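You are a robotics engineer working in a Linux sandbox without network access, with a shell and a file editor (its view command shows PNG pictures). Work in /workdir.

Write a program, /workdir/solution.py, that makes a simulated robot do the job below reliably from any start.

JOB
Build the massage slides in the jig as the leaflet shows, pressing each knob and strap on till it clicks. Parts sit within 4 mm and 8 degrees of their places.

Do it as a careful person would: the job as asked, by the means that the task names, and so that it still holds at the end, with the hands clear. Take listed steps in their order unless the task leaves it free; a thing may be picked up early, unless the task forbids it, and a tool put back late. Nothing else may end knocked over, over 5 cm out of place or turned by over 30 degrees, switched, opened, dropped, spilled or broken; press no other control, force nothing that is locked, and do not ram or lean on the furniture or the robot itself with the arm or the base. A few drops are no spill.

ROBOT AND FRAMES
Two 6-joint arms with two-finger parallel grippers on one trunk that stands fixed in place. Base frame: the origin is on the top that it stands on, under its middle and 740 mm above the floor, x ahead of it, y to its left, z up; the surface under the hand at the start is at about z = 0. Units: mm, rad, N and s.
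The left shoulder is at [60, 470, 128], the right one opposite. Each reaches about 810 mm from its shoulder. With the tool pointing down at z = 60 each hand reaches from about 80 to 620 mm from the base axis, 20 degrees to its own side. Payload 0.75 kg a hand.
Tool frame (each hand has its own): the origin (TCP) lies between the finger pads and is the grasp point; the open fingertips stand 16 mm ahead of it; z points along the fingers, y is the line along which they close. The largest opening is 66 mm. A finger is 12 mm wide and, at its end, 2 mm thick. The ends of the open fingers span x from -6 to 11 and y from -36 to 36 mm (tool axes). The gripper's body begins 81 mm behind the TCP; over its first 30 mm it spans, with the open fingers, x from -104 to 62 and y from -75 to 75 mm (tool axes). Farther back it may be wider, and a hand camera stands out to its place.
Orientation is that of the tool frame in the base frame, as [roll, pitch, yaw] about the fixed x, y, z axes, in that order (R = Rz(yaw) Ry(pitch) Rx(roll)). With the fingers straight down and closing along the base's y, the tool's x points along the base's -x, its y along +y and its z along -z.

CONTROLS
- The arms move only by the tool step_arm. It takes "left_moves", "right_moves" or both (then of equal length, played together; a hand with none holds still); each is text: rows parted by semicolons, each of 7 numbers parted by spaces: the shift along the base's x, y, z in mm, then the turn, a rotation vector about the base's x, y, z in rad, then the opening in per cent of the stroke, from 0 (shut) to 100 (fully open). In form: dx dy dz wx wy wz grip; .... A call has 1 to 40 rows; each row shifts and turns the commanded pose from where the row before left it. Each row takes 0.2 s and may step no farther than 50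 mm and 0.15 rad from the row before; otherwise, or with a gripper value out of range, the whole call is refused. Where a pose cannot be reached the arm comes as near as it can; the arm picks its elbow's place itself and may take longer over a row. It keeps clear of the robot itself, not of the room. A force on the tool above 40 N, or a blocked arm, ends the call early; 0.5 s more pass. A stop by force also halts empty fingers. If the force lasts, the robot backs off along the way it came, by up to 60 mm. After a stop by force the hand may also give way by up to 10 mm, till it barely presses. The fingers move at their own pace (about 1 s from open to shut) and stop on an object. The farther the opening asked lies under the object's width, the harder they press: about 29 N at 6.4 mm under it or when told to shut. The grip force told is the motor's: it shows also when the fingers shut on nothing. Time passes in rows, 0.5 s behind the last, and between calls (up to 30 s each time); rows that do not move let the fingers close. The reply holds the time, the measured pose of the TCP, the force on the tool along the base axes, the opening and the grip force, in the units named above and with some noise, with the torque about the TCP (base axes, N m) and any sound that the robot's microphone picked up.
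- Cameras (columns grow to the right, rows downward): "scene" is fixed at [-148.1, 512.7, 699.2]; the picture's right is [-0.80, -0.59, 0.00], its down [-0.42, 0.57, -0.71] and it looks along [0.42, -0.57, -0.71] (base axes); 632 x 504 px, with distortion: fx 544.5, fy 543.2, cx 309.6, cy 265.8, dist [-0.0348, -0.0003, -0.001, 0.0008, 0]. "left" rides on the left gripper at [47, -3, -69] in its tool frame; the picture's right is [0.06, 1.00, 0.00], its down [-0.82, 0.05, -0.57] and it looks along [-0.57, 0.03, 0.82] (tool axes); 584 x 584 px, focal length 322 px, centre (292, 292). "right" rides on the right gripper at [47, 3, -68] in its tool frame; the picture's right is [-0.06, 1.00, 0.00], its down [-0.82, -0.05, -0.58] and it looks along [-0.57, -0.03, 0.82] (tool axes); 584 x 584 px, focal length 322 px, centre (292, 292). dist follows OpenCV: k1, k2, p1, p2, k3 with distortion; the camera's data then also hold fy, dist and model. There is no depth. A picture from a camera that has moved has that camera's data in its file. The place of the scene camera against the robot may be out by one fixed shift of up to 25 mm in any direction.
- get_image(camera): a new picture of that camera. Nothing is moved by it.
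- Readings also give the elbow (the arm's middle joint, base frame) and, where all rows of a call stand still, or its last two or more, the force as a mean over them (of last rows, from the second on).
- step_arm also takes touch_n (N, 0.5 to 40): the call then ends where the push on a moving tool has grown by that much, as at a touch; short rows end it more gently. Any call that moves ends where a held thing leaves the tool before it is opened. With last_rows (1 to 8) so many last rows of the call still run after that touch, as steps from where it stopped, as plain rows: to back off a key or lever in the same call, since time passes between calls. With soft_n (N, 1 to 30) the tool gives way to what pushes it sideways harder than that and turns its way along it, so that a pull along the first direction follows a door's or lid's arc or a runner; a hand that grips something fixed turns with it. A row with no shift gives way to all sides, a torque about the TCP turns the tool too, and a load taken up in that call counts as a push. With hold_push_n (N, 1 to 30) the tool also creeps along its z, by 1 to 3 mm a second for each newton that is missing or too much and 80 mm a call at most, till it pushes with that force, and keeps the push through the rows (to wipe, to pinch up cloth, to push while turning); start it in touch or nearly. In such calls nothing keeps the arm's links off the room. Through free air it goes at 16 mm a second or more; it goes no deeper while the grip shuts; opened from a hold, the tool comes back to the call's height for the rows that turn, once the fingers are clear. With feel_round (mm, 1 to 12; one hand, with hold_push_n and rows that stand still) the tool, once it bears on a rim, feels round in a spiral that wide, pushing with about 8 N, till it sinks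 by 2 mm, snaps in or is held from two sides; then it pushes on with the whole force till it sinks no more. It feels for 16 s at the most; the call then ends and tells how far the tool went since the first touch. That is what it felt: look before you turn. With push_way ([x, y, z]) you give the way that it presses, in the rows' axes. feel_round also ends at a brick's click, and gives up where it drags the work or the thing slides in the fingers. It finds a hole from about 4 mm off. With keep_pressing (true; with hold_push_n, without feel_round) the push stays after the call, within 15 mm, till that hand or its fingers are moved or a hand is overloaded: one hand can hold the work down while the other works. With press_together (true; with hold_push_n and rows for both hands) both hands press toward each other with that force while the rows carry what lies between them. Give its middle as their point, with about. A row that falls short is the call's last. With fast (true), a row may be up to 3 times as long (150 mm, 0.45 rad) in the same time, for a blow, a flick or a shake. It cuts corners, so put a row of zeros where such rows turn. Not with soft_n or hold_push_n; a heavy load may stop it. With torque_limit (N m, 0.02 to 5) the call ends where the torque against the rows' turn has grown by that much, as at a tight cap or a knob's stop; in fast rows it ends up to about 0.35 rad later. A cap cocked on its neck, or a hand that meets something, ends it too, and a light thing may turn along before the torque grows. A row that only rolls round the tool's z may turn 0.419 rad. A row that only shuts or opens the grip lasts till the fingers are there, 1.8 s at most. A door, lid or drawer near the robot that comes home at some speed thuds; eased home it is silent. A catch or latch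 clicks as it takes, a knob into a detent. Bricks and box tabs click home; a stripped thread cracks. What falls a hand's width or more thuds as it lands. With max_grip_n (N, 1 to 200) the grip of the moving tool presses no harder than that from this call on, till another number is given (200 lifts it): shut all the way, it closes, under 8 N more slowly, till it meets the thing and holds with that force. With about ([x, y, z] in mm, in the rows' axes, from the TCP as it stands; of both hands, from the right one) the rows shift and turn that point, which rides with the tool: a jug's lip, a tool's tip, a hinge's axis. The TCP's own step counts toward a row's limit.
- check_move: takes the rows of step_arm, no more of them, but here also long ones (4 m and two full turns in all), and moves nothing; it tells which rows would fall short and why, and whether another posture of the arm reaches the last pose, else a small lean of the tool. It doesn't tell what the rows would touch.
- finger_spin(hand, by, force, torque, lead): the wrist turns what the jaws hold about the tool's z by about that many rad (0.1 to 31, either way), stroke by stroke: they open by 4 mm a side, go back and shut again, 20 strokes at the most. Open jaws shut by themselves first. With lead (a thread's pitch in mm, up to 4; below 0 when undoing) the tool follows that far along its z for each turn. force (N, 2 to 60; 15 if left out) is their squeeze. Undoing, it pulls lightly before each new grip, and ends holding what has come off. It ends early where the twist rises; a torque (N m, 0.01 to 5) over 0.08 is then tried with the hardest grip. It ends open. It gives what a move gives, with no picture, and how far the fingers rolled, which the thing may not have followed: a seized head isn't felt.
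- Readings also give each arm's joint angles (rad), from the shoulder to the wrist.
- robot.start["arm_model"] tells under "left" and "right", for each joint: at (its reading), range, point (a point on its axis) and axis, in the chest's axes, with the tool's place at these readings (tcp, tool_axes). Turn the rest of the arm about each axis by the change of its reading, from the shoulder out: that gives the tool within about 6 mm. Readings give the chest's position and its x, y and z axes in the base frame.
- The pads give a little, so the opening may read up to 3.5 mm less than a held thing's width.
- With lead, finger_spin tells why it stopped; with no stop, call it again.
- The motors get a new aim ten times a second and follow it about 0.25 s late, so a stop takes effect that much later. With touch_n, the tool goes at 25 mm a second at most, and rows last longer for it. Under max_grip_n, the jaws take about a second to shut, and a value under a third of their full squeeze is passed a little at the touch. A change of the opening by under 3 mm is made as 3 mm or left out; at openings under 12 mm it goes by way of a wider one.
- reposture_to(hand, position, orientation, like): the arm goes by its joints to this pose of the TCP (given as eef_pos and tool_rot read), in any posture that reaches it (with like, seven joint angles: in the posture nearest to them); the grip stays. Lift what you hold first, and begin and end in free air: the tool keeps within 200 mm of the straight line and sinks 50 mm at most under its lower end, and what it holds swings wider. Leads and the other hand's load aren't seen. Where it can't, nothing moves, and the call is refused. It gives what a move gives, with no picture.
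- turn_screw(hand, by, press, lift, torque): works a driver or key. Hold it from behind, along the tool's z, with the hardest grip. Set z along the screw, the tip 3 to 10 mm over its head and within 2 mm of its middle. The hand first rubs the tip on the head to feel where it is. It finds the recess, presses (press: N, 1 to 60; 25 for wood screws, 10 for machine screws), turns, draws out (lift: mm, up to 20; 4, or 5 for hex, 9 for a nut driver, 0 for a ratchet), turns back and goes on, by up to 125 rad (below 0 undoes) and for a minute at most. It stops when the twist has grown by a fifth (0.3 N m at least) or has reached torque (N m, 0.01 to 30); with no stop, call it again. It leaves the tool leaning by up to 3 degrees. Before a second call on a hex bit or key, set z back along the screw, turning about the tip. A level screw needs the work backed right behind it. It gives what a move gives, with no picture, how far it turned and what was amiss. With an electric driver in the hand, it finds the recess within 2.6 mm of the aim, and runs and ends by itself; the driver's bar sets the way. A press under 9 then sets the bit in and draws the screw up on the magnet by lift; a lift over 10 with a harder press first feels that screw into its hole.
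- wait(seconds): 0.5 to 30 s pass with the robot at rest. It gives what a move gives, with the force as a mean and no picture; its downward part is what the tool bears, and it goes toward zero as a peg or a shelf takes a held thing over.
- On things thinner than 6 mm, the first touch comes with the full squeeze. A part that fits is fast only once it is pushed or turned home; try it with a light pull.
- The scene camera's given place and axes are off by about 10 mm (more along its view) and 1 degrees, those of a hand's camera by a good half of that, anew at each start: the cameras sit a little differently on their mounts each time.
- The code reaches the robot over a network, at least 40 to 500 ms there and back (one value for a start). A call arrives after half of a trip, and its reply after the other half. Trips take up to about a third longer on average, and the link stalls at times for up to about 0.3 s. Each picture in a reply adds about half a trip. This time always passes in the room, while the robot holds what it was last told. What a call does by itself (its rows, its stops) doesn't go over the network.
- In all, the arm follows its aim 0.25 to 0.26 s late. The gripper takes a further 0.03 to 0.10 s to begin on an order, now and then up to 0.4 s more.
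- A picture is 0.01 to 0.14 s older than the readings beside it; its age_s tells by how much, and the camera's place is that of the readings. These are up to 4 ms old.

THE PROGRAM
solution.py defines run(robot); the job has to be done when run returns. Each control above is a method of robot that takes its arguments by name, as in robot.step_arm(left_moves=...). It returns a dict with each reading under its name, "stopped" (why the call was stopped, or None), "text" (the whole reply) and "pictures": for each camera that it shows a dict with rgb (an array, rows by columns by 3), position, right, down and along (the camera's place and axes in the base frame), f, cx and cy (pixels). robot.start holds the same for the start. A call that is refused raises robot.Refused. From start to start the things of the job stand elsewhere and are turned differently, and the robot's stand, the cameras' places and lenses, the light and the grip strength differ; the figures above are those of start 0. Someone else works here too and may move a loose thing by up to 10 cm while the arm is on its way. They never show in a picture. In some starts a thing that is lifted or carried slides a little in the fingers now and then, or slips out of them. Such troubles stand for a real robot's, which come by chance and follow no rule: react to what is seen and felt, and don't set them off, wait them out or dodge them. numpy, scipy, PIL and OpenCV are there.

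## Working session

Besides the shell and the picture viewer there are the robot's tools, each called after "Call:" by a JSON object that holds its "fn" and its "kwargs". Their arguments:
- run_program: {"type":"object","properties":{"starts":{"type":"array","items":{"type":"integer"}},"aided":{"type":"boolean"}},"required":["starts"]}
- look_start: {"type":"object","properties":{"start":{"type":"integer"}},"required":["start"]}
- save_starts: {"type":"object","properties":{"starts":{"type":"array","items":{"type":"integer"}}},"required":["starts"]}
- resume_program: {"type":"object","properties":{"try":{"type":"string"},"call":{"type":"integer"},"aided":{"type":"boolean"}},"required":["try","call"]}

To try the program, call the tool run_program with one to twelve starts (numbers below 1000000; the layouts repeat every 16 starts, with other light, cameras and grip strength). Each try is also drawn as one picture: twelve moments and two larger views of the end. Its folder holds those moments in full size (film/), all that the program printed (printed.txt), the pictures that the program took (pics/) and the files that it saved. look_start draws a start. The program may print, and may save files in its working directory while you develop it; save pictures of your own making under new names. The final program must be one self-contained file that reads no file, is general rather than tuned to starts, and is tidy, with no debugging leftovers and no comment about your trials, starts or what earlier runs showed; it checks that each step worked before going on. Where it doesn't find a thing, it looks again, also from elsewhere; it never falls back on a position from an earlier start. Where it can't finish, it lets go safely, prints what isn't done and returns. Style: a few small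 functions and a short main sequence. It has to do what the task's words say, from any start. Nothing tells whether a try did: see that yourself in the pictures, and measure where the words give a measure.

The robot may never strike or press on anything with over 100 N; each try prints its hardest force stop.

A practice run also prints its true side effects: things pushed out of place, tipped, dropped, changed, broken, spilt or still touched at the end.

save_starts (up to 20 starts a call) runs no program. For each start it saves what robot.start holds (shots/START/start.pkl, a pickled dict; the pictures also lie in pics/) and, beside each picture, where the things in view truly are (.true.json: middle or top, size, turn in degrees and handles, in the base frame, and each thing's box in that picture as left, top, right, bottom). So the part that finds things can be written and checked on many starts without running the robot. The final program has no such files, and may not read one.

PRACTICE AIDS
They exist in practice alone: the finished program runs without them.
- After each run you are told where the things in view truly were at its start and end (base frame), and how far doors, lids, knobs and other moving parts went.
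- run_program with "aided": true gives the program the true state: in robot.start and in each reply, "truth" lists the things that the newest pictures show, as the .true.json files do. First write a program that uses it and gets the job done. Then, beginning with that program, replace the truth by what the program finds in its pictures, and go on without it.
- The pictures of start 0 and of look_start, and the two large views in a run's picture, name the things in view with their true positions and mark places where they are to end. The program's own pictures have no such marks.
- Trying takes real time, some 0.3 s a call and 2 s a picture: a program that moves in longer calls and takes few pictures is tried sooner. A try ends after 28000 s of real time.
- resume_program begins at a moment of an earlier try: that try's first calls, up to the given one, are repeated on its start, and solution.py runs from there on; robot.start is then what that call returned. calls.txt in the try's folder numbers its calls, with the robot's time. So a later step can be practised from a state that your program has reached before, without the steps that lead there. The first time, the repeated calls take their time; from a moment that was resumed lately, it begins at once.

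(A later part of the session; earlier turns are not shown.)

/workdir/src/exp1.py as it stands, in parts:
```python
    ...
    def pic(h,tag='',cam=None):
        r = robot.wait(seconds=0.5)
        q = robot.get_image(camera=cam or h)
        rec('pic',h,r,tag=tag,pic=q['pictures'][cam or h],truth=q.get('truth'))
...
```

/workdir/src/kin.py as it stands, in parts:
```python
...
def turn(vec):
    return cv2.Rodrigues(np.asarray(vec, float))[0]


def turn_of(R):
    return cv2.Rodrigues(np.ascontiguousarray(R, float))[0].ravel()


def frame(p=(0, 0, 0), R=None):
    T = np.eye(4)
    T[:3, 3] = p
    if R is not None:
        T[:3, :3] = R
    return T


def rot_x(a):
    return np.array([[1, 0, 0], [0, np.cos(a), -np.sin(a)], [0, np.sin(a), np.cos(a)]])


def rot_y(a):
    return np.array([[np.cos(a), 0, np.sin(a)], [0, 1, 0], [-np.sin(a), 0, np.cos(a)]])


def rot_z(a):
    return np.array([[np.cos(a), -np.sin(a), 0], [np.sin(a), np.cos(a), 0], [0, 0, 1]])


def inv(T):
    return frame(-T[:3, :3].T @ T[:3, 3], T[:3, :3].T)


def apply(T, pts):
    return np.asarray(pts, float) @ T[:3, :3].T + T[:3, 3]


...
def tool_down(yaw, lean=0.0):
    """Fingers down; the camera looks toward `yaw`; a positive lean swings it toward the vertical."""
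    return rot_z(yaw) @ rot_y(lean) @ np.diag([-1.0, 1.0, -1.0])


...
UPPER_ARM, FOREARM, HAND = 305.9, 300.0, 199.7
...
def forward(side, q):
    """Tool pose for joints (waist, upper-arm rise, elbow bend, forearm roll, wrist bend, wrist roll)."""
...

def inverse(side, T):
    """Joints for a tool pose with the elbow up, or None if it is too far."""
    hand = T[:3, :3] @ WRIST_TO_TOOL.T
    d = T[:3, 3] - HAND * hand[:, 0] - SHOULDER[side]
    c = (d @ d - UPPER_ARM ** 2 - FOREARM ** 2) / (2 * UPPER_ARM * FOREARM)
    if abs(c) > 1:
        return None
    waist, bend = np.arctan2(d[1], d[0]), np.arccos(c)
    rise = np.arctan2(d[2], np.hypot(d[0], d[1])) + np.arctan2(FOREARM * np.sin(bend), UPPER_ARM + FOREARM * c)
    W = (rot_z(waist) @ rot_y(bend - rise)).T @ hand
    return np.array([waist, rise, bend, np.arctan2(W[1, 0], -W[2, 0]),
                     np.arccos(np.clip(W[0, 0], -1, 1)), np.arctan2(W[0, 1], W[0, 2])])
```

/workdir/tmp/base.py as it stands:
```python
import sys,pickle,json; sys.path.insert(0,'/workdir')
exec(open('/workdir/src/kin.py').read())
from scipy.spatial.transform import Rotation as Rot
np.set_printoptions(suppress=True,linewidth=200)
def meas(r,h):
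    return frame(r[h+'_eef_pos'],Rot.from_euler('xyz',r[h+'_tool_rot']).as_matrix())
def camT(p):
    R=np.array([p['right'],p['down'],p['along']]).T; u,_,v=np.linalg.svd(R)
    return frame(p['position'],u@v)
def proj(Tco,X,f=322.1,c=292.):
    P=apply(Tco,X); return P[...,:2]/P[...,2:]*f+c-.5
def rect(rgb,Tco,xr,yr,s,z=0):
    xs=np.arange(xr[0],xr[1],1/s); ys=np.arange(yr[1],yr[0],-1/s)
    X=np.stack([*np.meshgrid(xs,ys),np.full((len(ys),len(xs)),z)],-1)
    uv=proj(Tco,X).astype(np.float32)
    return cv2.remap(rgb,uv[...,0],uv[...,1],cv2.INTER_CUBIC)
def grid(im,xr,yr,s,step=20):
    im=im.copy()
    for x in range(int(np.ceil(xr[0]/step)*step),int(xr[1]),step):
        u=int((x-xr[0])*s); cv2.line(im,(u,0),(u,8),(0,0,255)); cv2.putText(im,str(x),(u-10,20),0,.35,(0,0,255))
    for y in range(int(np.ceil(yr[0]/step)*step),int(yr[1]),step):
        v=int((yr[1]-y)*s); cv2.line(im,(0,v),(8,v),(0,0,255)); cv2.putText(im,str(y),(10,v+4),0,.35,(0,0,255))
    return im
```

View /workdir/tmp/c.png

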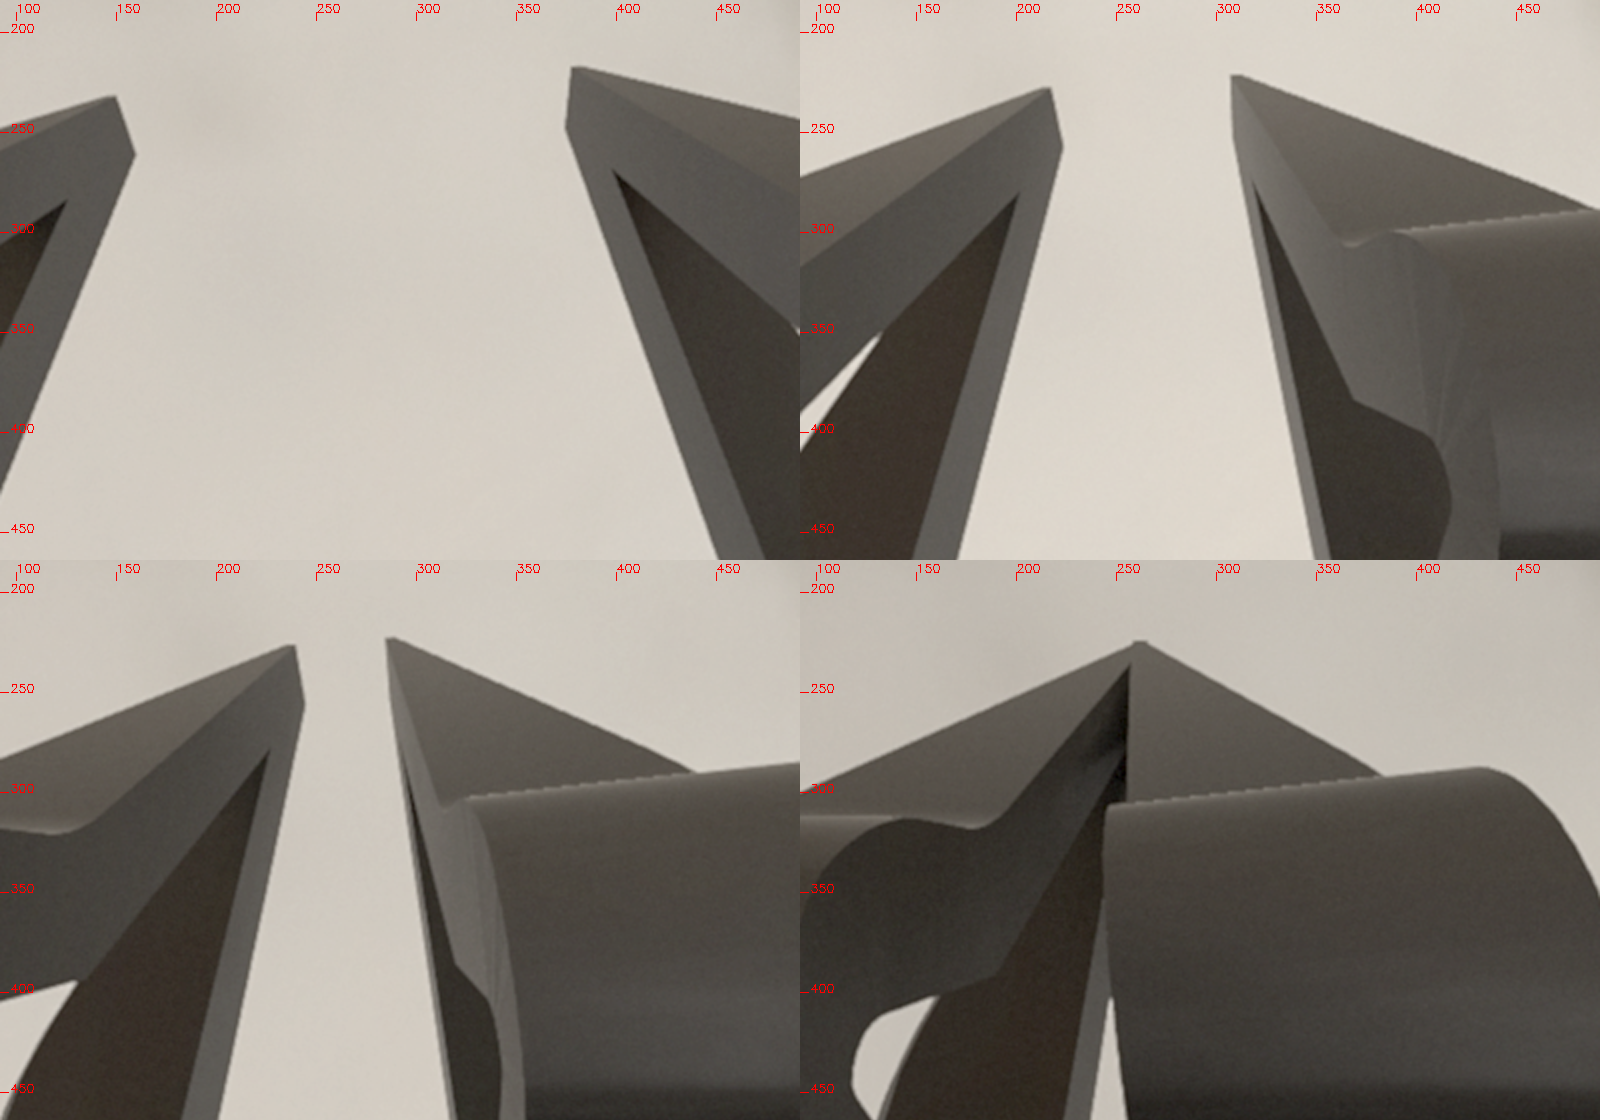

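```bash
cd /workdir
cat > src/vis.py <<'EOF'


# ---------------------------------------------------------------- pictures and model fitting

class Shot:
    """A hand camera's picture, with the camera's pose in the base frame."""

    def __init__(self, pic, pose, white=(1, 1, 1)):
        self.rgb = pic['rgb'].astype(np.float32) / np.float32(white)
        self.pose, self.f, self.centre = pose, pic['f'], np.array([pic['cx'], pic['cy']]) - 0.5
        self.free = np.ones(self.rgb.shape[:2], np.uint8)

    def pixels(self, T, pts):
        """Pixels of points given in the frame T."""
        p = apply(inv(self.pose) @ T, pts)
        return np.clip(p[..., :2] / np.maximum(p[..., 2:], 1.0) * self.f + self.centre, -3e3, 3e3)

    def at(self, image, uv, border=cv2.BORDER_REPLICATE):
        uv = uv.astype(np.float32)
        return cv2.remap(image, uv[..., 0], uv[..., 1], cv2.INTER_LINEAR, borderMode=border)

    def sees(self, uv):
        return self.at(self.free, uv.reshape(1, -1, 2), cv2.BORDER_CONSTANT).reshape(uv.shape[:-1]) > 0

    def on_plane(self, uv, z):
        ray = self.pose[:3, :3] @ np.r_[(np.asarray(uv) - self.centre) / self.f, 1]
        return self.pose[:3, 3] + ray * (z - self.pose[2, 3]) / min(ray[2], -1e-3)


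class Solid:
    """A closed surface, given as a grid of points that wraps round in both directions."""

    def __init__(self, grid, spacing=2.5):
        self.grid = g = np.asarray(grid, float)
        self.quads = np.stack([g, np.roll(g, -1, 0), np.roll(g, (-1, -1), (0, 1)), np.roll(g, -1, 1)], 2)
        self.normals = np.cross(self.quads[:, :, 2] - self.quads[:, :, 0], self.quads[:, :, 3] - self.quads[:, :, 1])
        self.spacing = spacing

    def mask(self, shot, T):
        mask = np.zeros(shot.free.shape, np.uint8)
        for quad in (shot.pixels(T, self.quads.reshape(-1, 4, 3)) * 8).astype(np.int32):
            cv2.fillConvexPoly(mask, quad, 1, shift=3)
        return mask

    def contour(self, shot, T):
        """Points and tangents of the outline as seen, running so that the inside is on the first side."""
        eye = (inv(T) @ shot.pose)[:3, 3]
        front = ((eye - self.quads.mean(2)) * self.normals).sum(2) > 1e-9
        a, b = [], []
        for axis in (0, 1):
            edge = front != np.roll(front, 1, axis)
            a.append(self.grid[edge])
            b.append(np.roll(self.grid, -1, 1 - axis)[edge])
        a, b = np.vstack(a), np.vstack(b)
        pts, tangents = along_segments(a, b, self.spacing)
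        uv, normal = image_normals(shot, T, pts, tangents)
        mask = self.mask(shot, T)
        first, second = (shot.at(mask, (uv + s * normal)[None])[0] > 0 for s in (-2, 2))
        keep = first != second
        return pts[keep], (tangents * np.where(first, 1, -1)[:, None])[keep]


def along_segments(a, b, spacing):
    count = np.ceil(np.linalg.norm(b - a, axis=1) / spacing - 0.05).astype(int)
    i = np.repeat(np.arange(len(a)), count)
    t = (np.arange(len(i)) - np.repeat(np.cumsum(count) - count, count) + 0.5) / count[i]
    d = (b - a)[i]
    return a[i] + t[:, None] * d, d / np.linalg.norm(d, axis=1)[:, None]


def along_loop(loop, spacing):
    return along_segments(loop, np.roll(loop, -1, 0), spacing)


def image_normals(shot, T, pts, tangents):
    """Pixels and unit normals; the normals point outward for a loop that runs anticlockwise as seen."""
    uv = shot.pixels(T, pts)
    d = shot.pixels(T, pts + 0.1 * tangents) - uv
    return uv, np.c_[-d[:, 1], d[:, 0]] / (np.linalg.norm(d, axis=1)[:, None] + 1e-9)


def find_marks(shot, T, pts, tangents, weights, is_line, reach):
    """Look across each model point for a dark line, or for an edge where the weighted colour falls outward."""
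    uv, normal = image_normals(shot, T, pts, tangents)
    seen = shot.sees(uv - 3 * normal) & shot.sees(uv + 3 * normal)
    pts, uv, normal = pts[seen], uv[seen], normal[seen]
    if not len(pts):
        return pts, uv, normal, np.zeros(0, bool)
    step = np.arange(-reach - 4, reach + 4.1, 0.5)
    line = uv[:, None] + step[None, :, None] * normal[:, None]
    side = (normal[:, ::-1] * [1, -1])[:, None]
    rgb = sum(shot.at(shot.rgb, line + k * side) for k in (-1, 0, 1)) / 3
    level = ndimage.maximum_filter1d(rgb.mean(2), 11, axis=1) + 10
    slope = ndimage.gaussian_filter1d(rgb @ np.float32(weights), 2.0, axis=1, order=2 if is_line else 1)
    signal = (slope if is_line else -slope) / level
    weak = 0.0015 if is_line else 0.008
    signal = (signal * shot.sees(line))[:, 7:-7]
    i = np.clip((signal * (1 - 0.4 * (step[7:-7] / reach) ** 2)).argmax(1), 1, signal.shape[1] - 2)
    rows = np.arange(len(pts))
    for _ in range(2):
        i = np.clip(i + np.sign(signal[rows, i + 1] - signal[rows, i - 1]).astype(int)
                    * (np.maximum(signal[rows, i + 1], signal[rows, i - 1]) > signal[rows, i]), 1, signal.shape[1] - 2)
    a, b, c = (signal[rows, i + k] for k in (-1, 0, 1))
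    shift = step[7:-7][i] + 0.25 * np.clip((a - c) / np.minimum(a - 2 * b + c, -1e-9), -1, 1)
    return pts, uv + shift[:, None] * normal, normal, (b >= a) & (b >= c) & (b > weak)


def fit(shot, T, marks, leeway, reaches, pivot=(0, 0, 0)):
    """Refine the pose T of a model. `leeway` holds the spread allowed in shift and turn, in the model's axes.

    Returns the pose, the share of the visible marks that agree with it, and how many do."""
    start = T = T @ frame(pivot)
    back = frame(-np.asarray(pivot, float))
    stiff = np.diag(1 / np.asarray(leeway, float) ** 2)
    for reach in reaches:
        found = [find_marks(shot, T @ back, *m, reach) for m in marks(shot, T @ back) if len(m[0])]
        if sum(f[3].sum() for f in found) < 6:
            return start @ back, 0.0, 0
        pts, goal, normal, ok = (np.concatenate(x) for x in zip(*found))
        pts = pts - pivot
        for scale in reach * np.array([0.6, 0.35, 0.2, 0.15]):
            C = inv(shot.pose) @ T
            p = apply(C, pts)
            miss = ((goal - shot.pixels(T, pts)) * normal).sum(1)
            g = np.c_[normal, -(normal * p[:, :2]).sum(1) / p[:, 2]] * shot.f / p[:, 2:] @ C[:3, :3]
            J = np.c_[g, np.cross(pts, g)]
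            w = ok / (1 + (miss / (scale + 0.2)) ** 2) ** 2 / (1 + reach / 4) ** 2
            D = inv(start) @ T
            x = np.linalg.solve(J.T @ (w[:, None] * J) + stiff,
                                J.T @ (w * miss) - stiff @ np.r_[D[:3, 3], turn_of(D[:3, :3])])
            T = T @ frame(x[:3], turn(x[3:]))
    good = ok & (abs(miss) < 1.2)
    return T @ back, good.mean(), int(good.sum())
EOF
cat > src/models.py <<'EOF'


# ---------------------------------------------------------------- the parts

BRIGHT, DARK, WARM = (1 / 3, 1 / 3, 1 / 3), (-1 / 3, -1 / 3, -1 / 3), (1, 0, -1)
MIRROR = {'right': 1, 'left': -1}

# A right sole, seen from above with the toe toward +y; its origin lies in its top face.
SOLE_HEIGHT = 22.0
PEGS = [(0, -94.5, 'red'), (0, -58.5, 'green'), (-4, -24.5, 'white'), (4, 8.5, 'green'),
        (-17, 42.5, 'red'), (17, 42.5, 'green'), (-16, 83.5, 'red'), (18, 79.5, 'white')]
RING_RADIUS = {'red': 13.86, 'green': 11.6, 'white': 9.86}
SLOT_X, SLOT_Y, SLOT_HALF = 36.45, 40.5, (2.47, 20.45)
SEAM = np.array([
    (0, -118.5), (9.9, -117.9), (19, -113.9), (24.8, -105.9), (28, -96.4), (28.9, -86.5), (28.2, -76.5),
    (27.2, -66.6), (26.5, -56.6), (26.1, -46.6), (27.1, -36.7), (28.3, -26.8), (29.7, -16.9), (32, -7.2),
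    (34.9, 2.4), (37.9, 11.9), (41, 21.4), (42.6, 31.3), (42.9, 41.2), (43.1, 51.2), (42.6, 61.2), (41.4, 71.1),
    (39.4, 80.9), (36.3, 90.4), (31.5, 99.2), (25.2, 106.9), (17.3, 112.9), (8, 116.4), (-1.9, 117.4),
    (-11.9, 116.8), (-21.3, 113.6), (-29.3, 107.7), (-35.3, 99.7), (-39.3, 90.6), (-41.7, 80.9), (-42.9, 71),
    (-43.4, 61), (-43.2, 51), (-42.8, 41), (-42.1, 31.1), (-40.2, 21.3), (-36.9, 11.9), (-33.6, 2.5), (-30.3, -7),
    (-27.9, -16.7), (-26.6, -26.6), (-25.8, -36.5), (-25.1, -46.5), (-25.6, -56.5), (-26.7, -66.4),
    (-27.9, -76.3), (-28.4, -86.3), (-27.7, -96.3), (-24.7, -105.8), (-19, -113.8), (-9.9, -117.8)])


def sole_loop(foot, grow=0.0, z=0.0):
    """The printed seam of a sole, anticlockwise, moved outward by `grow`."""
    p = (SEAM * [MIRROR[foot], 1])[::MIRROR[foot]]
    d = np.roll(p, -1, 0) - np.roll(p, 1, 0)
    p = p + grow * d[:, ::-1] * [1, -1] / np.linalg.norm(d, axis=1)[:, None]
    return np.c_[p, np.full(len(p), z)]


def box_loop(x, y, half, z=0.0):
    return np.array([(x + a * half[0], y + b * half[1], z) for a, b in ((-1, -1), (1, -1), (1, 1), (-1, 1))])


def circle(x, y, radius, count=28):
    a = np.arange(count) * 2 * np.pi / count
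    return (np.c_[x + radius * np.cos(a), y + radius * np.sin(a), 0 * a], np.c_[-np.sin(a), np.cos(a), 0 * a])


def joined(parts):
    return tuple(np.vstack(x) for x in zip(*parts))
EOF
cat > tmp/ba_jig.py <<'EOF'
exec(open('/workdir/tmp/base.py').read()); exec(open('src/vis.py').read()); exec(open('src/models.py').read())
log=pickle.load(open('runs/006_start9/log.pkl','rb'))
pics=[e for e in log if e['kind']=='pic' and e['tag']=='jig']
fing={h:[e for e in log if e['kind']=='pic' and e['tag']=='finger' and e['h']==h] for h in ('left','right')}
free={}
for h in fing:
    m=(fing[h][0]['pic']['rgb'].mean(2)<70).astype(np.uint8); m[:200]=0; m[575:,150:430]=0
    free[h]=1-cv2.dilate(m,np.ones((9,9),np.uint8)); free[h][:3]=0; free[h][-3:]=0; free[h][:,:3]=0; free[h][:,-3:]=0
def model(par):
    px,a,b,hz,bx,by,y0=par
    sol=[Solid(np.array([sole_loop(f,g,z)+[px*MIRROR[f],0,0] for g,z in ((a,0),(a,hz),(b,hz),(b,0))]),5) for f in MIRROR]
    board=along_loop(box_loop(0,y0,(bx,by)),8)
    def marks(shot,T):
        eye=(inv(T)@shot.pose)[:3,3]; P,t=board
        far=((P-eye)*np.c_[t[:,1],-t[:,0],0*t[:,0]]).sum(1)>0
        return [(*s.contour(shot,T),DARK,False) for s in sol]+[(P[far],t[far],WARM,False)]
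    return marks
par=np.array([56,4.2,9.2,6,125,135,0.]); mk=model(par)
J0=frame([315,0,6],rot_z(np.radians(-91.5)))
V=[]
for e in pics:
    s=Shot(e['pic'],camT(e['pic'])); s.free=free[e['h']]
    T,sh,n=fit(s,J0,mk,[15,15,5,.03,.03,.05],(20,20,12,8,5,3))
    V.append([s,T,e]); print('%.2f'%sh,end=' ')
def tot(par,refit=False):
    mk=model(par); out=[]
    for v in V[::3] if not refit else V:
        T,sh,n=fit(v[0],v[1],mk,[15,15,15,.1,.1,.1],(3,2))
        if refit: v[1]=T; print('%.2f'%sh,end=' ')
        f=[find_marks(v[0],T,*m,3) for m in mk(v[0],T)]; P,g,nn,ok=(np.concatenate(x) for x in zip(*f))
        r=((g-v[0].pixels(T,P))*nn).sum(1); out.append(np.where(ok,np.log1p((r/.7)**2),2.5))
    return np.concatenate(out).mean()
print(tot(par))
for step in (1,.5,.3,.15):
    for rep in range(2):
        for k in range(7):
            d=np.eye(7)[k]*step; a,b,c=tot(par-d),tot(par),tot(par+d)
            par=par+d*(np.clip(.5*(a-c)/(a-2*b+c),-1.5,1.5) if a-2*b+c>0 else np.sign(a-c))
    print(par.round(2),tot(par))
tot(par,True)
pickle.dump([(inv(s.pose)@T,e) for s,T,e in V],open('tmp/jig_ba.pkl','wb'))
s,T,e=V[20]; im=cv2.resize(e['pic']['rgb'][:,:,::-1],None,fx=2,fy=2)
for m in model(par)(s,T):
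    for u in s.pixels(T,m[0]): cv2.circle(im,tuple((u*2+1).astype(int)),1,(0,255,0),-1)
cv2.imwrite('tmp/c.png',im[:800])
EOF
time python3 tmp/ba_jig.py 2>&1 | grep -v Warn
```

```text
0.45 0.60 0.66 0.59 0.55 0.53 0.55 0.59 0.48 0.58 0.51 0.58 0.61 0.67 0.44 0.54 0.64 0.51 0.66 0.67 0.57 0.45 0.37 0.48 0.53 0.52 0.54 0.49 0.55 0.54 0.55 0.51 0.55 0.51 0.51 0.53 0.57 0.61 0.70 0.54 0.68 0.62 0.58 0.37 0.59 0.59 0.63 0.68 0.71 0.61 0.63 0.64 1.2499922214327686
[ 55.43   4.11  10.17   6.32 124.32 132.88  -1.35] 0.7595146550285247
[ 55.4    4.13  10.16   6.4  124.41 134.04  -0.58] 0.7168086019156273
[ 55.42   4.2   10.19   6.54 124.58 134.06  -0.62] 0.710964645546697
[ 55.42   4.19  10.17   6.56 124.57 134.03  -0.61] 0.7105205102894927
0.67 0.51 0.86 0.89 0.83 0.84 0.76 0.79 0.87 0.86 0.77 0.88 0.86 0.86 0.86 0.85 0.72 0.48 0.68 0.91 0.92 0.51 0.57 0.64 0.86 0.83 0.85 0.83 0.93 0.87 0.79 0.91 0.92 0.81 0.60 0.89 0.68 0.91 0.81 0.86 0.83 0.84 0.83 0.41 0.82 0.80 0.82 0.97 0.97 0.88 0.96 0.90 
real	0m32.819s
user	0m32.677s
sys	0m0.296s
```

```bash
cd /workdir; cat > tmp/j.py <<'EOF'
src=open('/workdir/tmp/ba_jig.py').read(); exec(src[:src.index('par=np.array')])
par=np.array([55.42,4.19,10.17,6.56,124.57,134.03,-.61]); mk=model(par)
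VV=pickle.load(open('tmp/jig_ba.pkl','rb')); out=[]; V=[]
for k,(C,e) in enumerate(VV):
    s=Shot(e['pic'],camT(e['pic'])); s.free=free[e['h']]; T=s.pose@C
    T,sh,n=fit(s,T,mk,[15,15,15,.1,.1,.1],(12,8,8,5,5,3,2)); V.append((inv(s.pose)@T,e)); print('%.2f'%sh,end=' ')
    if k in (1,17,43):
        im=e['pic']['rgb'][:,:,::-1].copy()
        for m in mk(s,T):
            for u in s.pixels(T,m[0]): cv2.circle(im,tuple((u+.5).astype(int)),1,(0,255,0),-1)
        out.append(im[:450])
cv2.imwrite('tmp/c.png',np.hstack(out))
pickle.dump(V,open('tmp/jig_ba2.pkl','wb'))
EOF
python3 tmp/j.py
```

```text
0.82 0.56 0.86 0.89 0.84 0.84 0.77 0.79 0.87 0.86 0.81 0.88 0.86 0.87 0.86 0.85 0.80 0.57 0.82 0.91 0.92 0.84 0.81 0.64 0.86 0.84 0.85 0.83 0.93 0.87 0.78 0.90 0.92 0.81 0.79 0.89 0.89 0.91 0.81 0.86 0.83 0.83 0.84 0.87 0.82 0.83 0.83 0.97 0.97 0.88 0.96 0.91 
```

View /workdir/tmp/c.png

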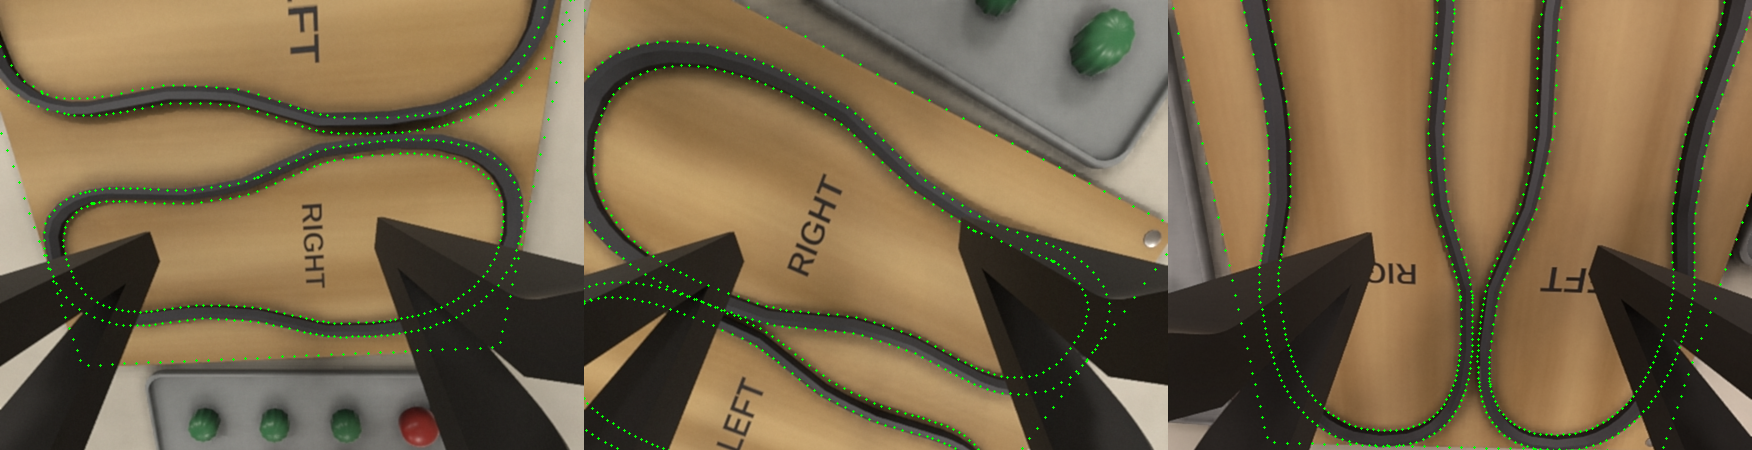

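```bash
cd /workdir; cat > tmp/cal.py <<'EOF'
exec(open('/workdir/tmp/base.py').read())
J=pickle.load(open('tmp/jig_ba2.pkl','rb')); _,S=pickle.load(open('tmp/sole2.pkl','rb'))
obs=[(0,C,e) for k,(C,e) in enumerate(J) if k not in (1,17,23)]
for C,e in S: obs.append((1 if e['h']=='right' else 2, C@np.diag([1 if e['h']=='right' else -1,1,1,1.]),e))
XN={h:inv(meas(e['r'],h))@camT(e['pic']) for _,_,e in obs for h in [e['h']]}
def dT(x): return frame(x[:3],turn(x[3:]))
O0=[frame([315,0,6],rot_z(np.radians(-91.5))),frame([272,-390,22],rot_z(np.radians(63))),frame([350,450,22],rot_z(np.radians(58)))]
pre=[(o,C,e['h'],inverse(e['h'],camT(e['pic'])@inv(XN[e['h']])),inverse(e['h'],e['cmd'])) for o,C,e in obs]
def grav(h,q):
    T=forward(h,q); a=q[1]; b=q[1]-q[2]; z=T[:3,2]
    d=np.array([np.cos(q[0]),np.sin(q[0]),0]); 
    J=np.array([(forward(h,q+1e-4*np.eye(6)[j])[:3,2]-z)[2]/1e-4 for j in range(6)])
    return np.array([0,np.cos(a)*.6+np.cos(b)*.4,np.cos(b),J[3],J[4],0])
pre=[(*p,grav(p[2],p[3])) for p in pre]
def res(x,mode,show=False):
    O=[O0[i]@frame([x[3*i],x[3*i+1],x[9] if i==0 else 0],rot_z(x[3*i+2])) for i in range(3)]; out=[]
    for o,C,h,q,qc,g in pre:
        p=x[10:46] if h=='left' else x[46:82]
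        qq=q.copy()
        if mode>=1: qq=qq+p[6:12]
        if mode>=2: qq=qq+p[12:18]*g
        if mode>=3: qq=qq+p[18:24]*(qc-q)*10
        Tc=forward(h,qq)@XN[h]@dT(p[:6])
        if mode>=1: Tc=frame(p[24:27])@Tc
        M=O[o]@inv(C); 
        k=np.array([0,0,150.]); out.append(np.r_[apply(Tc,k)-apply(M,k),turn_of(Tc[:3,:3]@M[:3,:3].T)*200])
    out=np.array(out)
    if show: return out
    return np.r_[out.ravel(),x*np.r_[[.001]*10,([.01]*3+[5]*3+[5]*18+[.3]*3+[1]*9)*2]]
for mode in range(4):
    s=optimize.least_squares(res,np.zeros(82),args=(mode,),loss='soft_l1',x_scale='jac',max_nfev=15)
    r=res(s.x,mode,True); print('mode',mode,'rms mm',r[:,:3].std(0).round(2),'deg',np.degrees(r[:,3:].std(0)/200).round(2),'max',abs(r[:,:3]).max().round(1),'objs',s.x[:10].round(3))
    for p in (s.x[10:46],s.x[46:]): print('  X',p[:3].round(1),np.degrees(p[3:6]).round(2),'q',np.degrees(p[6:12]).round(2),'g',np.degrees(p[12:18]).round(2),'f',p[18:24].round(3),p[24:27].round(1))
EOF
time python3 tmp/cal.py
```

```text
mode 0 rms mm [1.05 1.26 1.05] deg [0.55 0.66 0.15] max 2.7 objs [-1.238  5.891  0.018  2.696  1.945 -0.011 -1.38   0.43  -0.001  3.655]
  X [-7.1 -1.2 -3.4] [-0.35  0.12 -0.62] q [ 0.  0.  0. -0.  0.  0.] g [ 0.  0.  0. -0. -0. -0.] f [-0.  0.  0. -0. -0. -0.] [-0. -0. -0.]
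  X [10.4  0.9  1.2] [-0.42 -0.98 -0.  ] q [0. 0. 0. 0. 0. 0.] g [0. 0. 0. 0. 0. 0.] f [0. 0. 0. 0. 0. 0.] [0. 0. 0.]
mode 1 rms mm [0.38 0.38 0.4 ] deg [0.19 0.15 0.06] max 1.0 objs [-0.118  6.995  0.03   0.452 -2.135  0.011 -0.721 -2.358  0.012  4.295]
  X [-7.2 -1.5 -1.5] [-0.13  0.04 -0.7 ] q [-0.03  0.4  -0.17 -0.2  -0.23 -0.67] g [-0.  0. -0. -0.  0. -0.] f [-0. -0.  0. -0.  0. -0.] [-0.   0.2 -1.7]
  X [ 8.4  2.8 -1.4] [-0.01 -0.18  0.08] q [ 0.55 -0.41 -0.02 -1.62 -0.49  0.25] g [0. 0. 0. 0. 0. 0.] f [-0. -0.  0. -0. -0.  0.] [ 0.  -0.2  1. ]
mode 2 rms mm [0.37 0.36 0.42] deg [0.16 0.13 0.06] max 1.0 objs [ 1.264  6.815  0.029 -0.408 -1.527  0.01  -0.859 -3.151  0.011  4.594]
  X [-7.2 -1.9 -0.9] [-0.12  0.04 -0.7 ] q [-0.11 -0.12  0.25 -0.2  -0.28 -0.68] g [ 0.    0.37 -0.65 -0.17 -0.03  0.  ] f [ 0. -0.  0. -0.  0.  0.] [-0.   0.2  0.1]
  X [ 8.4  2.9 -1.4] [ 0.01 -0.18  0.09] q [ 0.5   0.27 -0.4  -1.62 -0.41  0.27] g [-0.   -0.4   0.7   0.07 -0.06 -0.  ] f [-0.  0.  0.  0. -0.  0.] [ 0.  -0.2 -0.2]
mode 3 rms mm [0.37 0.34 0.41] deg [0.16 0.12 0.06] max 1.0 objs [ 1.207  6.858  0.029 -0.155 -1.616  0.011 -0.674 -3.201  0.011  4.423]
  X [-7.2 -1.9 -0.9] [-0.12  0.05 -0.7 ] q [-0.11 -0.13  0.22 -0.2  -0.27 -0.68] g [-0.    0.36 -0.65 -0.18 -0.04 -0.  ] f [-0.002 -0.     0.    -0.001  0.004 -0.013] [-0.   0.3  0.1]
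  X [ 8.4  3.  -1.5] [ 0.01 -0.17  0.09] q [ 0.52  0.22 -0.43 -1.62 -0.4   0.26] g [-0.   -0.38  0.68  0.01 -0.05  0.  ] f [-0.012 -0.001  0.003  0.009  0.002 -0.006] [ 0.  -0.3 -0.3]
real	0m18.025s
user	0m23.217s
sys	0m0.064s
```

```bash
cd /workdir
cat > tmp/ba_fing.py <<'EOF'
exec(open('/workdir/tmp/base.py').read()); exec(open('src/vis.py').read()); exec(open('src/models.py').read())
log=pickle.load(open('runs/006_start9/log.pkl','rb'))
def dT(x): return frame(x[:3],turn(x[3:]))
def corners(rgb):
    g=rgb.astype(np.float32).mean(2); g=cv2.resize(g,None,fx=4,fy=4,interpolation=cv2.INTER_CUBIC)
    bg=np.median(g[700:820]); m=(g<(bg+35)/2).astype(np.uint8); m[:780]=0; m[2200:]=0
    cs=sorted(cv2.findContours(m,cv2.RETR_EXTERNAL,cv2.CHAIN_APPROX_NONE)[0],key=cv2.contourArea)[-2:]
    cs=sorted(cs,key=lambda c:c[:,0,0].mean())
    return [(c[:,0]+.5)/4-.5 for c in cs]
data=[]
for e in log:
    if e['kind']=='pic' and e['tag']=='finger' and e['r'][e['h']+'_grip_width']>19:
        data.append((e['h'],e['r'][e['h']+'_grip_width'],corners(e['pic']['rgb']),inv(meas(e['r'],e['h']))@camT(e['pic'])))
XN={d[0]:d[3] for d in data}
def segs(p,w,s):
    A=np.array([p[0],s*(w/2+p[1]),16]);B=np.array([-6,s*(w/2+p[1]),16+p[2]]);C=np.array([p[3],s*(w/2+p[4]),-24])
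    A2=np.array([p[0],s*(w/2+p[5]),16]);D=np.array([p[6],s*(w/2+p[7]),-14])
    return [(A,B),(B,C),(A2,D),(A,A2)]
p0=np.array([5,0,0,-8,0,1.3,17,12.]); x0=np.r_[p0,-7.2,-1.5,-1.5,0,0,0,8.4,2.8,-1.4,0,0,0]
from scipy.spatial import cKDTree
trees=[[cKDTree(c) for c in d[2]] for d in data]
def res(x,show=False):
    out=[]
    for (h,w,cs,_),tr in zip(data,trees):
        X=XN[h]@dT(x[8:14] if h=='left' else x[14:20])
        for k,s in enumerate((-1,1)):
            for j,(a,b) in enumerate(segs(x[:8],w,s)):
                t=np.linspace(.15,.85,6) if j!=3 else np.array([.5])
                if j==2: t=np.linspace(.05,.6,6)
                P=a+t[:,None]*(b-a); uv=proj(inv(X),P); d=proj(inv(X),P+.01*(b-a))-uv; n=np.c_[-d[:,1],d[:,0]]/np.linalg.norm(d,axis=1)[:,None]
                q=cs[k][tr[k].query(uv,5)[1]].mean(1); out.append(((q-uv)*n).sum(1))
    return np.r_[np.concatenate(out),x[11:14]*30,x[17:20]*30,(x[12]+x[18])*0,(x[11]+x[17])*3000]
x=x0
for fs in (10,3,1,.3):
    s=optimize.least_squares(res,x,loss='cauchy' if fs<5 else 'soft_l1',f_scale=fs,x_scale='jac',diff_step=None,max_nfev=40); x=s.x
    print(np.median(abs(s.fun)).round(3),np.percentile(abs(s.fun),90).round(2),x[:8].round(2),x[8:11].round(2),np.degrees(x[11:14]).round(2),x[14:17].round(2),np.degrees(x[17:]).round(2))
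print(XN)
EOF
time python3 tmp/ba_fing.py
```

```text
0.113 0.26 [  3.83   0.07  -0.1  -20.15   3.93   1.48   9.68  15.19] [-6.3   2.19  0.89] [-0.12 -0.25 -0.15] [8.3  6.63 0.46] [ 0.12 -0.35  0.31]
0.113 0.26 [  3.83   0.07  -0.1  -20.15   3.93   1.48   9.68  15.19] [-6.3   2.19  0.89] [-0.12 -0.25 -0.15] [8.3  6.63 0.46] [ 0.12 -0.35  0.31]
0.114 0.26 [  3.83   0.07  -0.1  -20.15   3.93   1.48   9.68  15.19] [-6.3   2.19  0.89] [-0.12 -0.25 -0.15] [8.3  6.63 0.46] [ 0.12 -0.35  0.31]
0.105 0.28 [  3.82   0.06  -0.14 -20.15   3.93   1.48   9.69  15.13] [-6.3   2.19  0.91] [-0.12 -0.25 -0.16] [8.29 6.62 0.48] [ 0.12 -0.35  0.31]
{'right': array([[ -0.06013105,  -0.81655287,  -0.57413036,  46.84030253],
       [  0.99818896,  -0.04818282,  -0.03601678,   3.54061625],
       [  0.00174639,  -0.57525631,   0.81797135, -67.95093889],
       [  0.        ,   0.        ,   0.        ,   1.        ]]), 'left': array([[  0.05952776,  -0.81687379,  -0.57373657,  47.57416651],
       [  0.99822654,   0.04844119,   0.03460099,  -3.50759395],
       [ -0.00047216,  -0.57477879,   0.8183087 , -69.01663181],
       [  0.        ,   0.        ,   0.        ,   1.        ]])}
real	0m5.187s
user	0m5.318s
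sys	0m0.072s
```

```bash
cd /workdir
cat > src/arm.py <<'EOF'


# ---------------------------------------------------------------- the arms

FULL_OPENING = 66.0
JOINT_LOW = np.array([-2.9, 0.25, 0.3, -2.9, 0.3, -2.93])
JOINT_HIGH = np.array([2.9, 3.0, 2.8, 2.9, 2.1, 2.93])


class Trouble(Exception):
    """A step did not work."""


def pose_in(reply, side):
    roll, pitch, yaw = reply[side + '_tool_rot']
    return frame(reply[side + '_eef_pos'], rot_z(yaw) @ rot_y(pitch) @ rot_x(roll))


def camera_in(pic):
    u, _, v = np.linalg.svd(np.array([pic['right'], pic['down'], pic['along']]).T)
    return frame(pic['position'], u @ v)


def nudge(x):
    return frame(x[:3], turn(x[3:]))


def finger_points(opening, s):
    """Corners of one finger in the tool frame: its tip first, then points along its long edges."""
    p = np.array([(8.1, 0, 16), (-1.7, 0, 16), (8.1, 1.5, 16), (-15.9, 3.9, -24), (14, 15.1, -14),
                  (-24, 6, -47), (19, 5.5, -40), (20, 29, -44), (-24, 60, -47), (17, 45, -30)], float)
    return (p + [0, opening / 2, 0]) * [1, s, 1]


def finger_marks(opening):
    edges = []
    for s in (-1, 1):
        near, far, outer, far_base, outer_base = finger_points(opening, s)[:5]
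        a, b = np.array([far_base, far, outer]), np.array([far, near, outer + 0.6 * (outer_base - outer)])
        edges.append(along_segments(*(a, b)[::s], 1.0))
    return lambda shot, T: [(*joined(edges), DARK, False)]


class Arm:
    """One arm. Poses given to it and taken from it are true ones: the errors of its readings are allowed for."""

    def __init__(self, robot, side):
        self.robot, self.side = robot, side
        self.errors = np.zeros(12)      # six joint offsets, then a shift and turn of the tool
        self.sag = np.zeros(6)          # how far the joints rest from where resting_band expects them
        self.white = np.ones(3)
        self.grip = FULL_OPENING
        self.read(robot.start)
        self.aim = self.q.copy()
        self.stated_mount = inv(pose_in(robot.start, side)) @ camera_in(robot.start['pictures'][side])
        self.mount = self.stated_mount

    def read(self, reply):
        self.reply = reply
        self.q = inverse(self.side, pose_in(reply, self.side), stretch=True)
        self.opening = reply[self.side + '_grip_width']
        self.force = np.array(reply[self.side + '_contact_force'])

    def true_pose(self, q, errors=None):
        errors = self.errors if errors is None else errors
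        return forward(self.side, q + errors[:6]) @ nudge(errors[6:])

    @property
    def pose(self):
        return self.true_pose(self.q)

    def joints(self, T):
        """Joint readings that put the tool at T, or None if it cannot get there with room to spare."""
        q = inverse(self.side, T @ inv(nudge(self.errors[6:])))
        if q is None or (q - self.errors[:6] < JOINT_LOW).any() or (q - self.errors[:6] > JOINT_HIGH).any():
            return None
        return q - self.errors[:6]

    def resting_band(self, q):
        """Middle and half width of the range in which each joint comes to rest, counted from its aim."""
        lever = (UPPER_ARM * np.cos(q[1]) + FOREARM * np.cos(q[1] - q[2])) / 1000
        middle = np.array([0, 0.003 - 0.055 * lever, 0.006, 0, -0.001, 0])
        half = np.array([0.003, 0.005 + 0.023 * lever, 0.006, 0.002, 0.004, 0.002])
        return middle + self.sag, half

    def send(self, aims, hold=1, **options):
        """Command a series of joint aims, by rows that keep within the robot's limits."""
        grip = 100 * self.grip / FULL_OPENING
        rows, last = [], self.aim
        for aim in aims:
            a, b = forward(self.side, last), forward(self.side, aim)
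            n = int(max(1, np.ceil(np.linalg.norm(b[:3, 3] - a[:3, 3]) / 30), np.ceil(abs(aim - last).sum() / 0.14),
                        np.ceil(abs(aim - last)[:3].sum() / 0.07)))
            for i in range(1, n + 1):
                b = forward(self.side, last + (aim - last) * i / n)
                rows.append([*(b[:3, 3] - a[:3, 3]), *turn_of(b[:3, :3] @ a[:3, :3].T), grip])
                a = b
            last = aim
        rows += [[0] * 6 + [grip]] * hold
        self.aim, self.heard = last, ''
        for i in range(0, len(rows), 40):
            text = '; '.join(' '.join('%.6f' % v for v in row) for row in rows[i:i + 40])
            self.read(self.robot.step_arm(**{self.side + '_moves': text}, **options))
            self.heard += self.reply['text']
            if self.reply['stopped'] or 'out of reach' in self.reply['text']:
                self.aim = self.q.copy()
                return False
        return True

    def follow(self, path, hold=1, **options):
        """Run through joint positions, aiming past each by what gravity and friction will hold back."""
        aims, last, aim = [], self.q, self.aim
        for q in path:
            middle, half = self.resting_band(q)
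            way = np.where(abs(q - last) > 0.0007, np.sign(q - last), 0)
            aim = np.where(way != 0, q - middle + way * half, np.clip(aim, q - middle - half, q - middle + half))
            aims.append(aim)
            last = q
        before = self.q
        done = self.send(aims, hold, **options)
        if done:
            self.sag += 0.8 * np.where(way != 0, self.q - last, 0).clip(-0.02, 0.02)
        return done

    def line_to(self, T):
        start = self.pose
        shift, swing = T[:3, 3] - start[:3, 3], turn_of(T[:3, :3] @ start[:3, :3].T)
        n = int(max(1, np.ceil(np.linalg.norm(shift) / 20), np.ceil(np.linalg.norm(swing) / 0.1)))
        return [self.joints(frame(start[:3, 3] + shift * t, turn(swing * t) @ start[:3, :3]))
                for t in np.arange(1, n + 1) / n]

    def miss(self, T):
        return np.linalg.norm(self.pose[:3, 3] - T[:3, 3])

    def settle(self, T, within):
        for _ in range(7):
            if self.miss(T) <= within:
                return
            if not self.follow([self.joints(T)]):
                raise Trouble('the %s arm was stopped' % self.side)

    def move(self, T, within=4.0):
        """Go straight to T."""
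        path = self.line_to(T)
        if path[-1] is None:
            raise Trouble('the %s arm cannot reach its goal' % self.side)
        if not self.follow([q for q in path if q is not None]):
            raise Trouble('the %s arm was stopped' % self.side)
        self.settle(T, within)

    def swing(self, T, within=6.0):
        """Go to T by the joints, keeping the tool's height on a straight slope."""
        goal, z = self.joints(T), self.pose[2, 3]
        if goal is None:
            raise Trouble('the %s arm cannot reach its goal' % self.side)
        path = []
        n = int(np.ceil(abs(goal - self.q).sum() / 0.14))
        for t in np.arange(1, n) / n:
            q = self.q + t * (goal - self.q)
            step = self.true_pose(q)
            step[2, 3] = z + t * (T[2, 3] - z)
            level = self.joints(step)
            path.append(q if level is None else level)
        if not self.follow(path + [goal]):
            raise Trouble('the %s arm was stopped' % self.side)
        self.settle(T, within)

    def set_grip(self, opening, **options):
        self.grip = float(np.clip(opening, 0, FULL_OPENING))
        self.send([], hold=4, **options)

    def look(self):
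        pic = self.robot.get_image(camera=self.side)['pictures'][self.side]
        q = inverse(self.side, camera_in(pic) @ inv(self.stated_mount), stretch=True)
        shot = Shot(pic, self.true_pose(q) @ self.mount, self.white)
        shot.q, shot.tool, shot.arm = q, self.true_pose(q), self
        for s in (-1, 1):
            corners = shot.pixels(shot.tool, finger_points(self.opening, s)).astype(np.int32)
            cv2.fillConvexPoly(shot.free, cv2.convexHull(corners), 0)
        shot.free = cv2.erode(shot.free, np.ones((7, 7), np.uint8), borderValue=0)
        return shot

    def learn_camera(self, shots):
        """Find where the camera sits against the open fingers, and what the table's colour looks like to it."""
        shot = shots[0]
        pixels = np.vstack([s.rgb[:200:4, ::4].reshape(-1, 3) for s in shots])
        shot.rgb, shot.free[:] = np.max([s.rgb for s in shots], 0), 1
        T, share, _ = fit(shot, shot.tool, finger_marks(self.opening), [10] * 3 + [0.008] * 3,
                          (45, 45, 30, 20, 10, 5, 3, 2))
        if share < 0.7:
            return False
        self.mount = inv(T) @ shot.pose
        tint = pixels / (pixels.mean(1, keepdims=True) + 1)
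        table = (np.ptp(tint, axis=1) < 0.3) & (pixels.mean(1) > 0.75 * np.percentile(pixels.mean(1), 90))
        self.white = self.white * np.median(pixels[table], 0) / 180
        return True
EOF
python3 - <<'EOF'
s=open('/workdir/src/kin.py').read()
s=s.replace('''def inverse(side, T):
    """Joints for a tool pose with the elbow up, or None if it is too far."""''','''def inverse(side, T, stretch=False):
    """Joints for a tool pose with the elbow up. If it is too far: None, or with `stretch` the straight arm."""''')
s=s.replace('''    if abs(c) > 1:
        return None
''','''    if abs(c) > 1 and not stretch:
        return None
    c = np.clip(c, -1, 1)
''')
open('/workdir/src/kin.py','w').write(s)
EOF
cat > src/dbg.py <<'EOF'


import pickle as _pk, time as _tm
class Logged:
    """dev only: records every call"""
    def __init__(self, robot):
        self._r = robot; self.start = robot.start; self.Refused = robot.Refused; self.log = []; self.n = 0; self.truth = robot.start.get('truth')
    def __getattr__(self, name):
        def call(**k):
            r = getattr(self._r, name)(**k); self.n += 1
            if r.get('truth'): self.truth = r['truth']
            if r.get('stopped') or 'out of reach' in r['text']:
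                print('   [call %d]' % self.n, r['stopped'], [l for l in r['text'].split('\n') if 'reach' in l])
            return r
        return call
def dump(name, x):
    with open(name, 'wb') as f: _pk.dump(x, f)
def pack(shot):
    return dict(rgb=(shot.rgb*np.float32(shot.arm.white)).round().clip(0,255).astype(np.uint8), white=shot.arm.white.copy(), pose=shot.pose.copy(), q=shot.q.copy(), tool=shot.tool.copy(),
                side=shot.arm.side, free=np.packbits(shot.free), mount=shot.arm.mount.copy(), opening=shot.arm.opening, truth=shot.arm.robot.truth, n=shot.arm.robot.n, errors=shot.arm.errors.copy())
np.set_printoptions(suppress=True, linewidth=200, precision=2)
EOF
cat > src/exp2.py <<'EOF'


def run(robot):
    robot = Logged(robot); rad = np.radians
    arms = {s: Arm(robot, s) for s in ('left', 'right')}
    shots = []
    for a in arms.values():
        sg = -MIRROR[a.side]
        T = a.pose; T[2, 3] = 250
        a.swing(frame([300, sg * 430, 260], tool_down(0)))
        T = a.pose
        a.read(robot.reposture_to(hand=a.side, position=T[:3, 3].tolist(), orientation=[np.pi, 0, np.pi]))
        a.aim = inverse(a.side, frame(T[:3, 3], tool_down(0))); a.sag[:] = 0
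        cal = []
        for yaw in (-50, 0, 50):
            a.swing(frame([330, sg * 430, 250], tool_down(rad(yaw)))); cal.append(a.look())
        print(a.side, a.learn_camera(cal), (inv(a.stated_mount) @ a.mount)[:3, 3], np.degrees(turn_of((inv(a.stated_mount) @ a.mount)[:3, :3])), a.white)
        a.swing(frame([300, sg * 560, 260], tool_down(0)))
    for a in arms.values():
        sg = -MIRROR[a.side]
        for x, y, z, lean in ((280, 620, 250, 20), (400, 620, 250, 0), (400, 350, 250, 0), (280, 350, 250, 20), (250, 120, 230, 15), (360, 100, 230, 0)):
            T = frame([x, sg * y, z], tool_down(0, rad(lean)))
            if a.joints(T) is None: print('skip', x, y); continue
            a.swing(T); shots.append(pack(a.look())); print(a.side, robot.n, a.miss(T).round(1), (a.sag * 1000).round(1))
        a.swing(frame([300, sg * 560, 260], tool_down(0)))
    dump('shots.pkl', shots)
EOF
cat > build.sh <<'EOF'
#!/bin/bash
# usage: build.sh part1 part2 ...
cd /workdir; for p in "$@"; do cat src/$p.py; done > solution.py; python3 -c "import ast;ast.parse(open('/workdir/solution.py').read())"
EOF
chmod +x build.sh; ./build.sh kin vis models arm dbg exp2
```

```text
(no output)
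```

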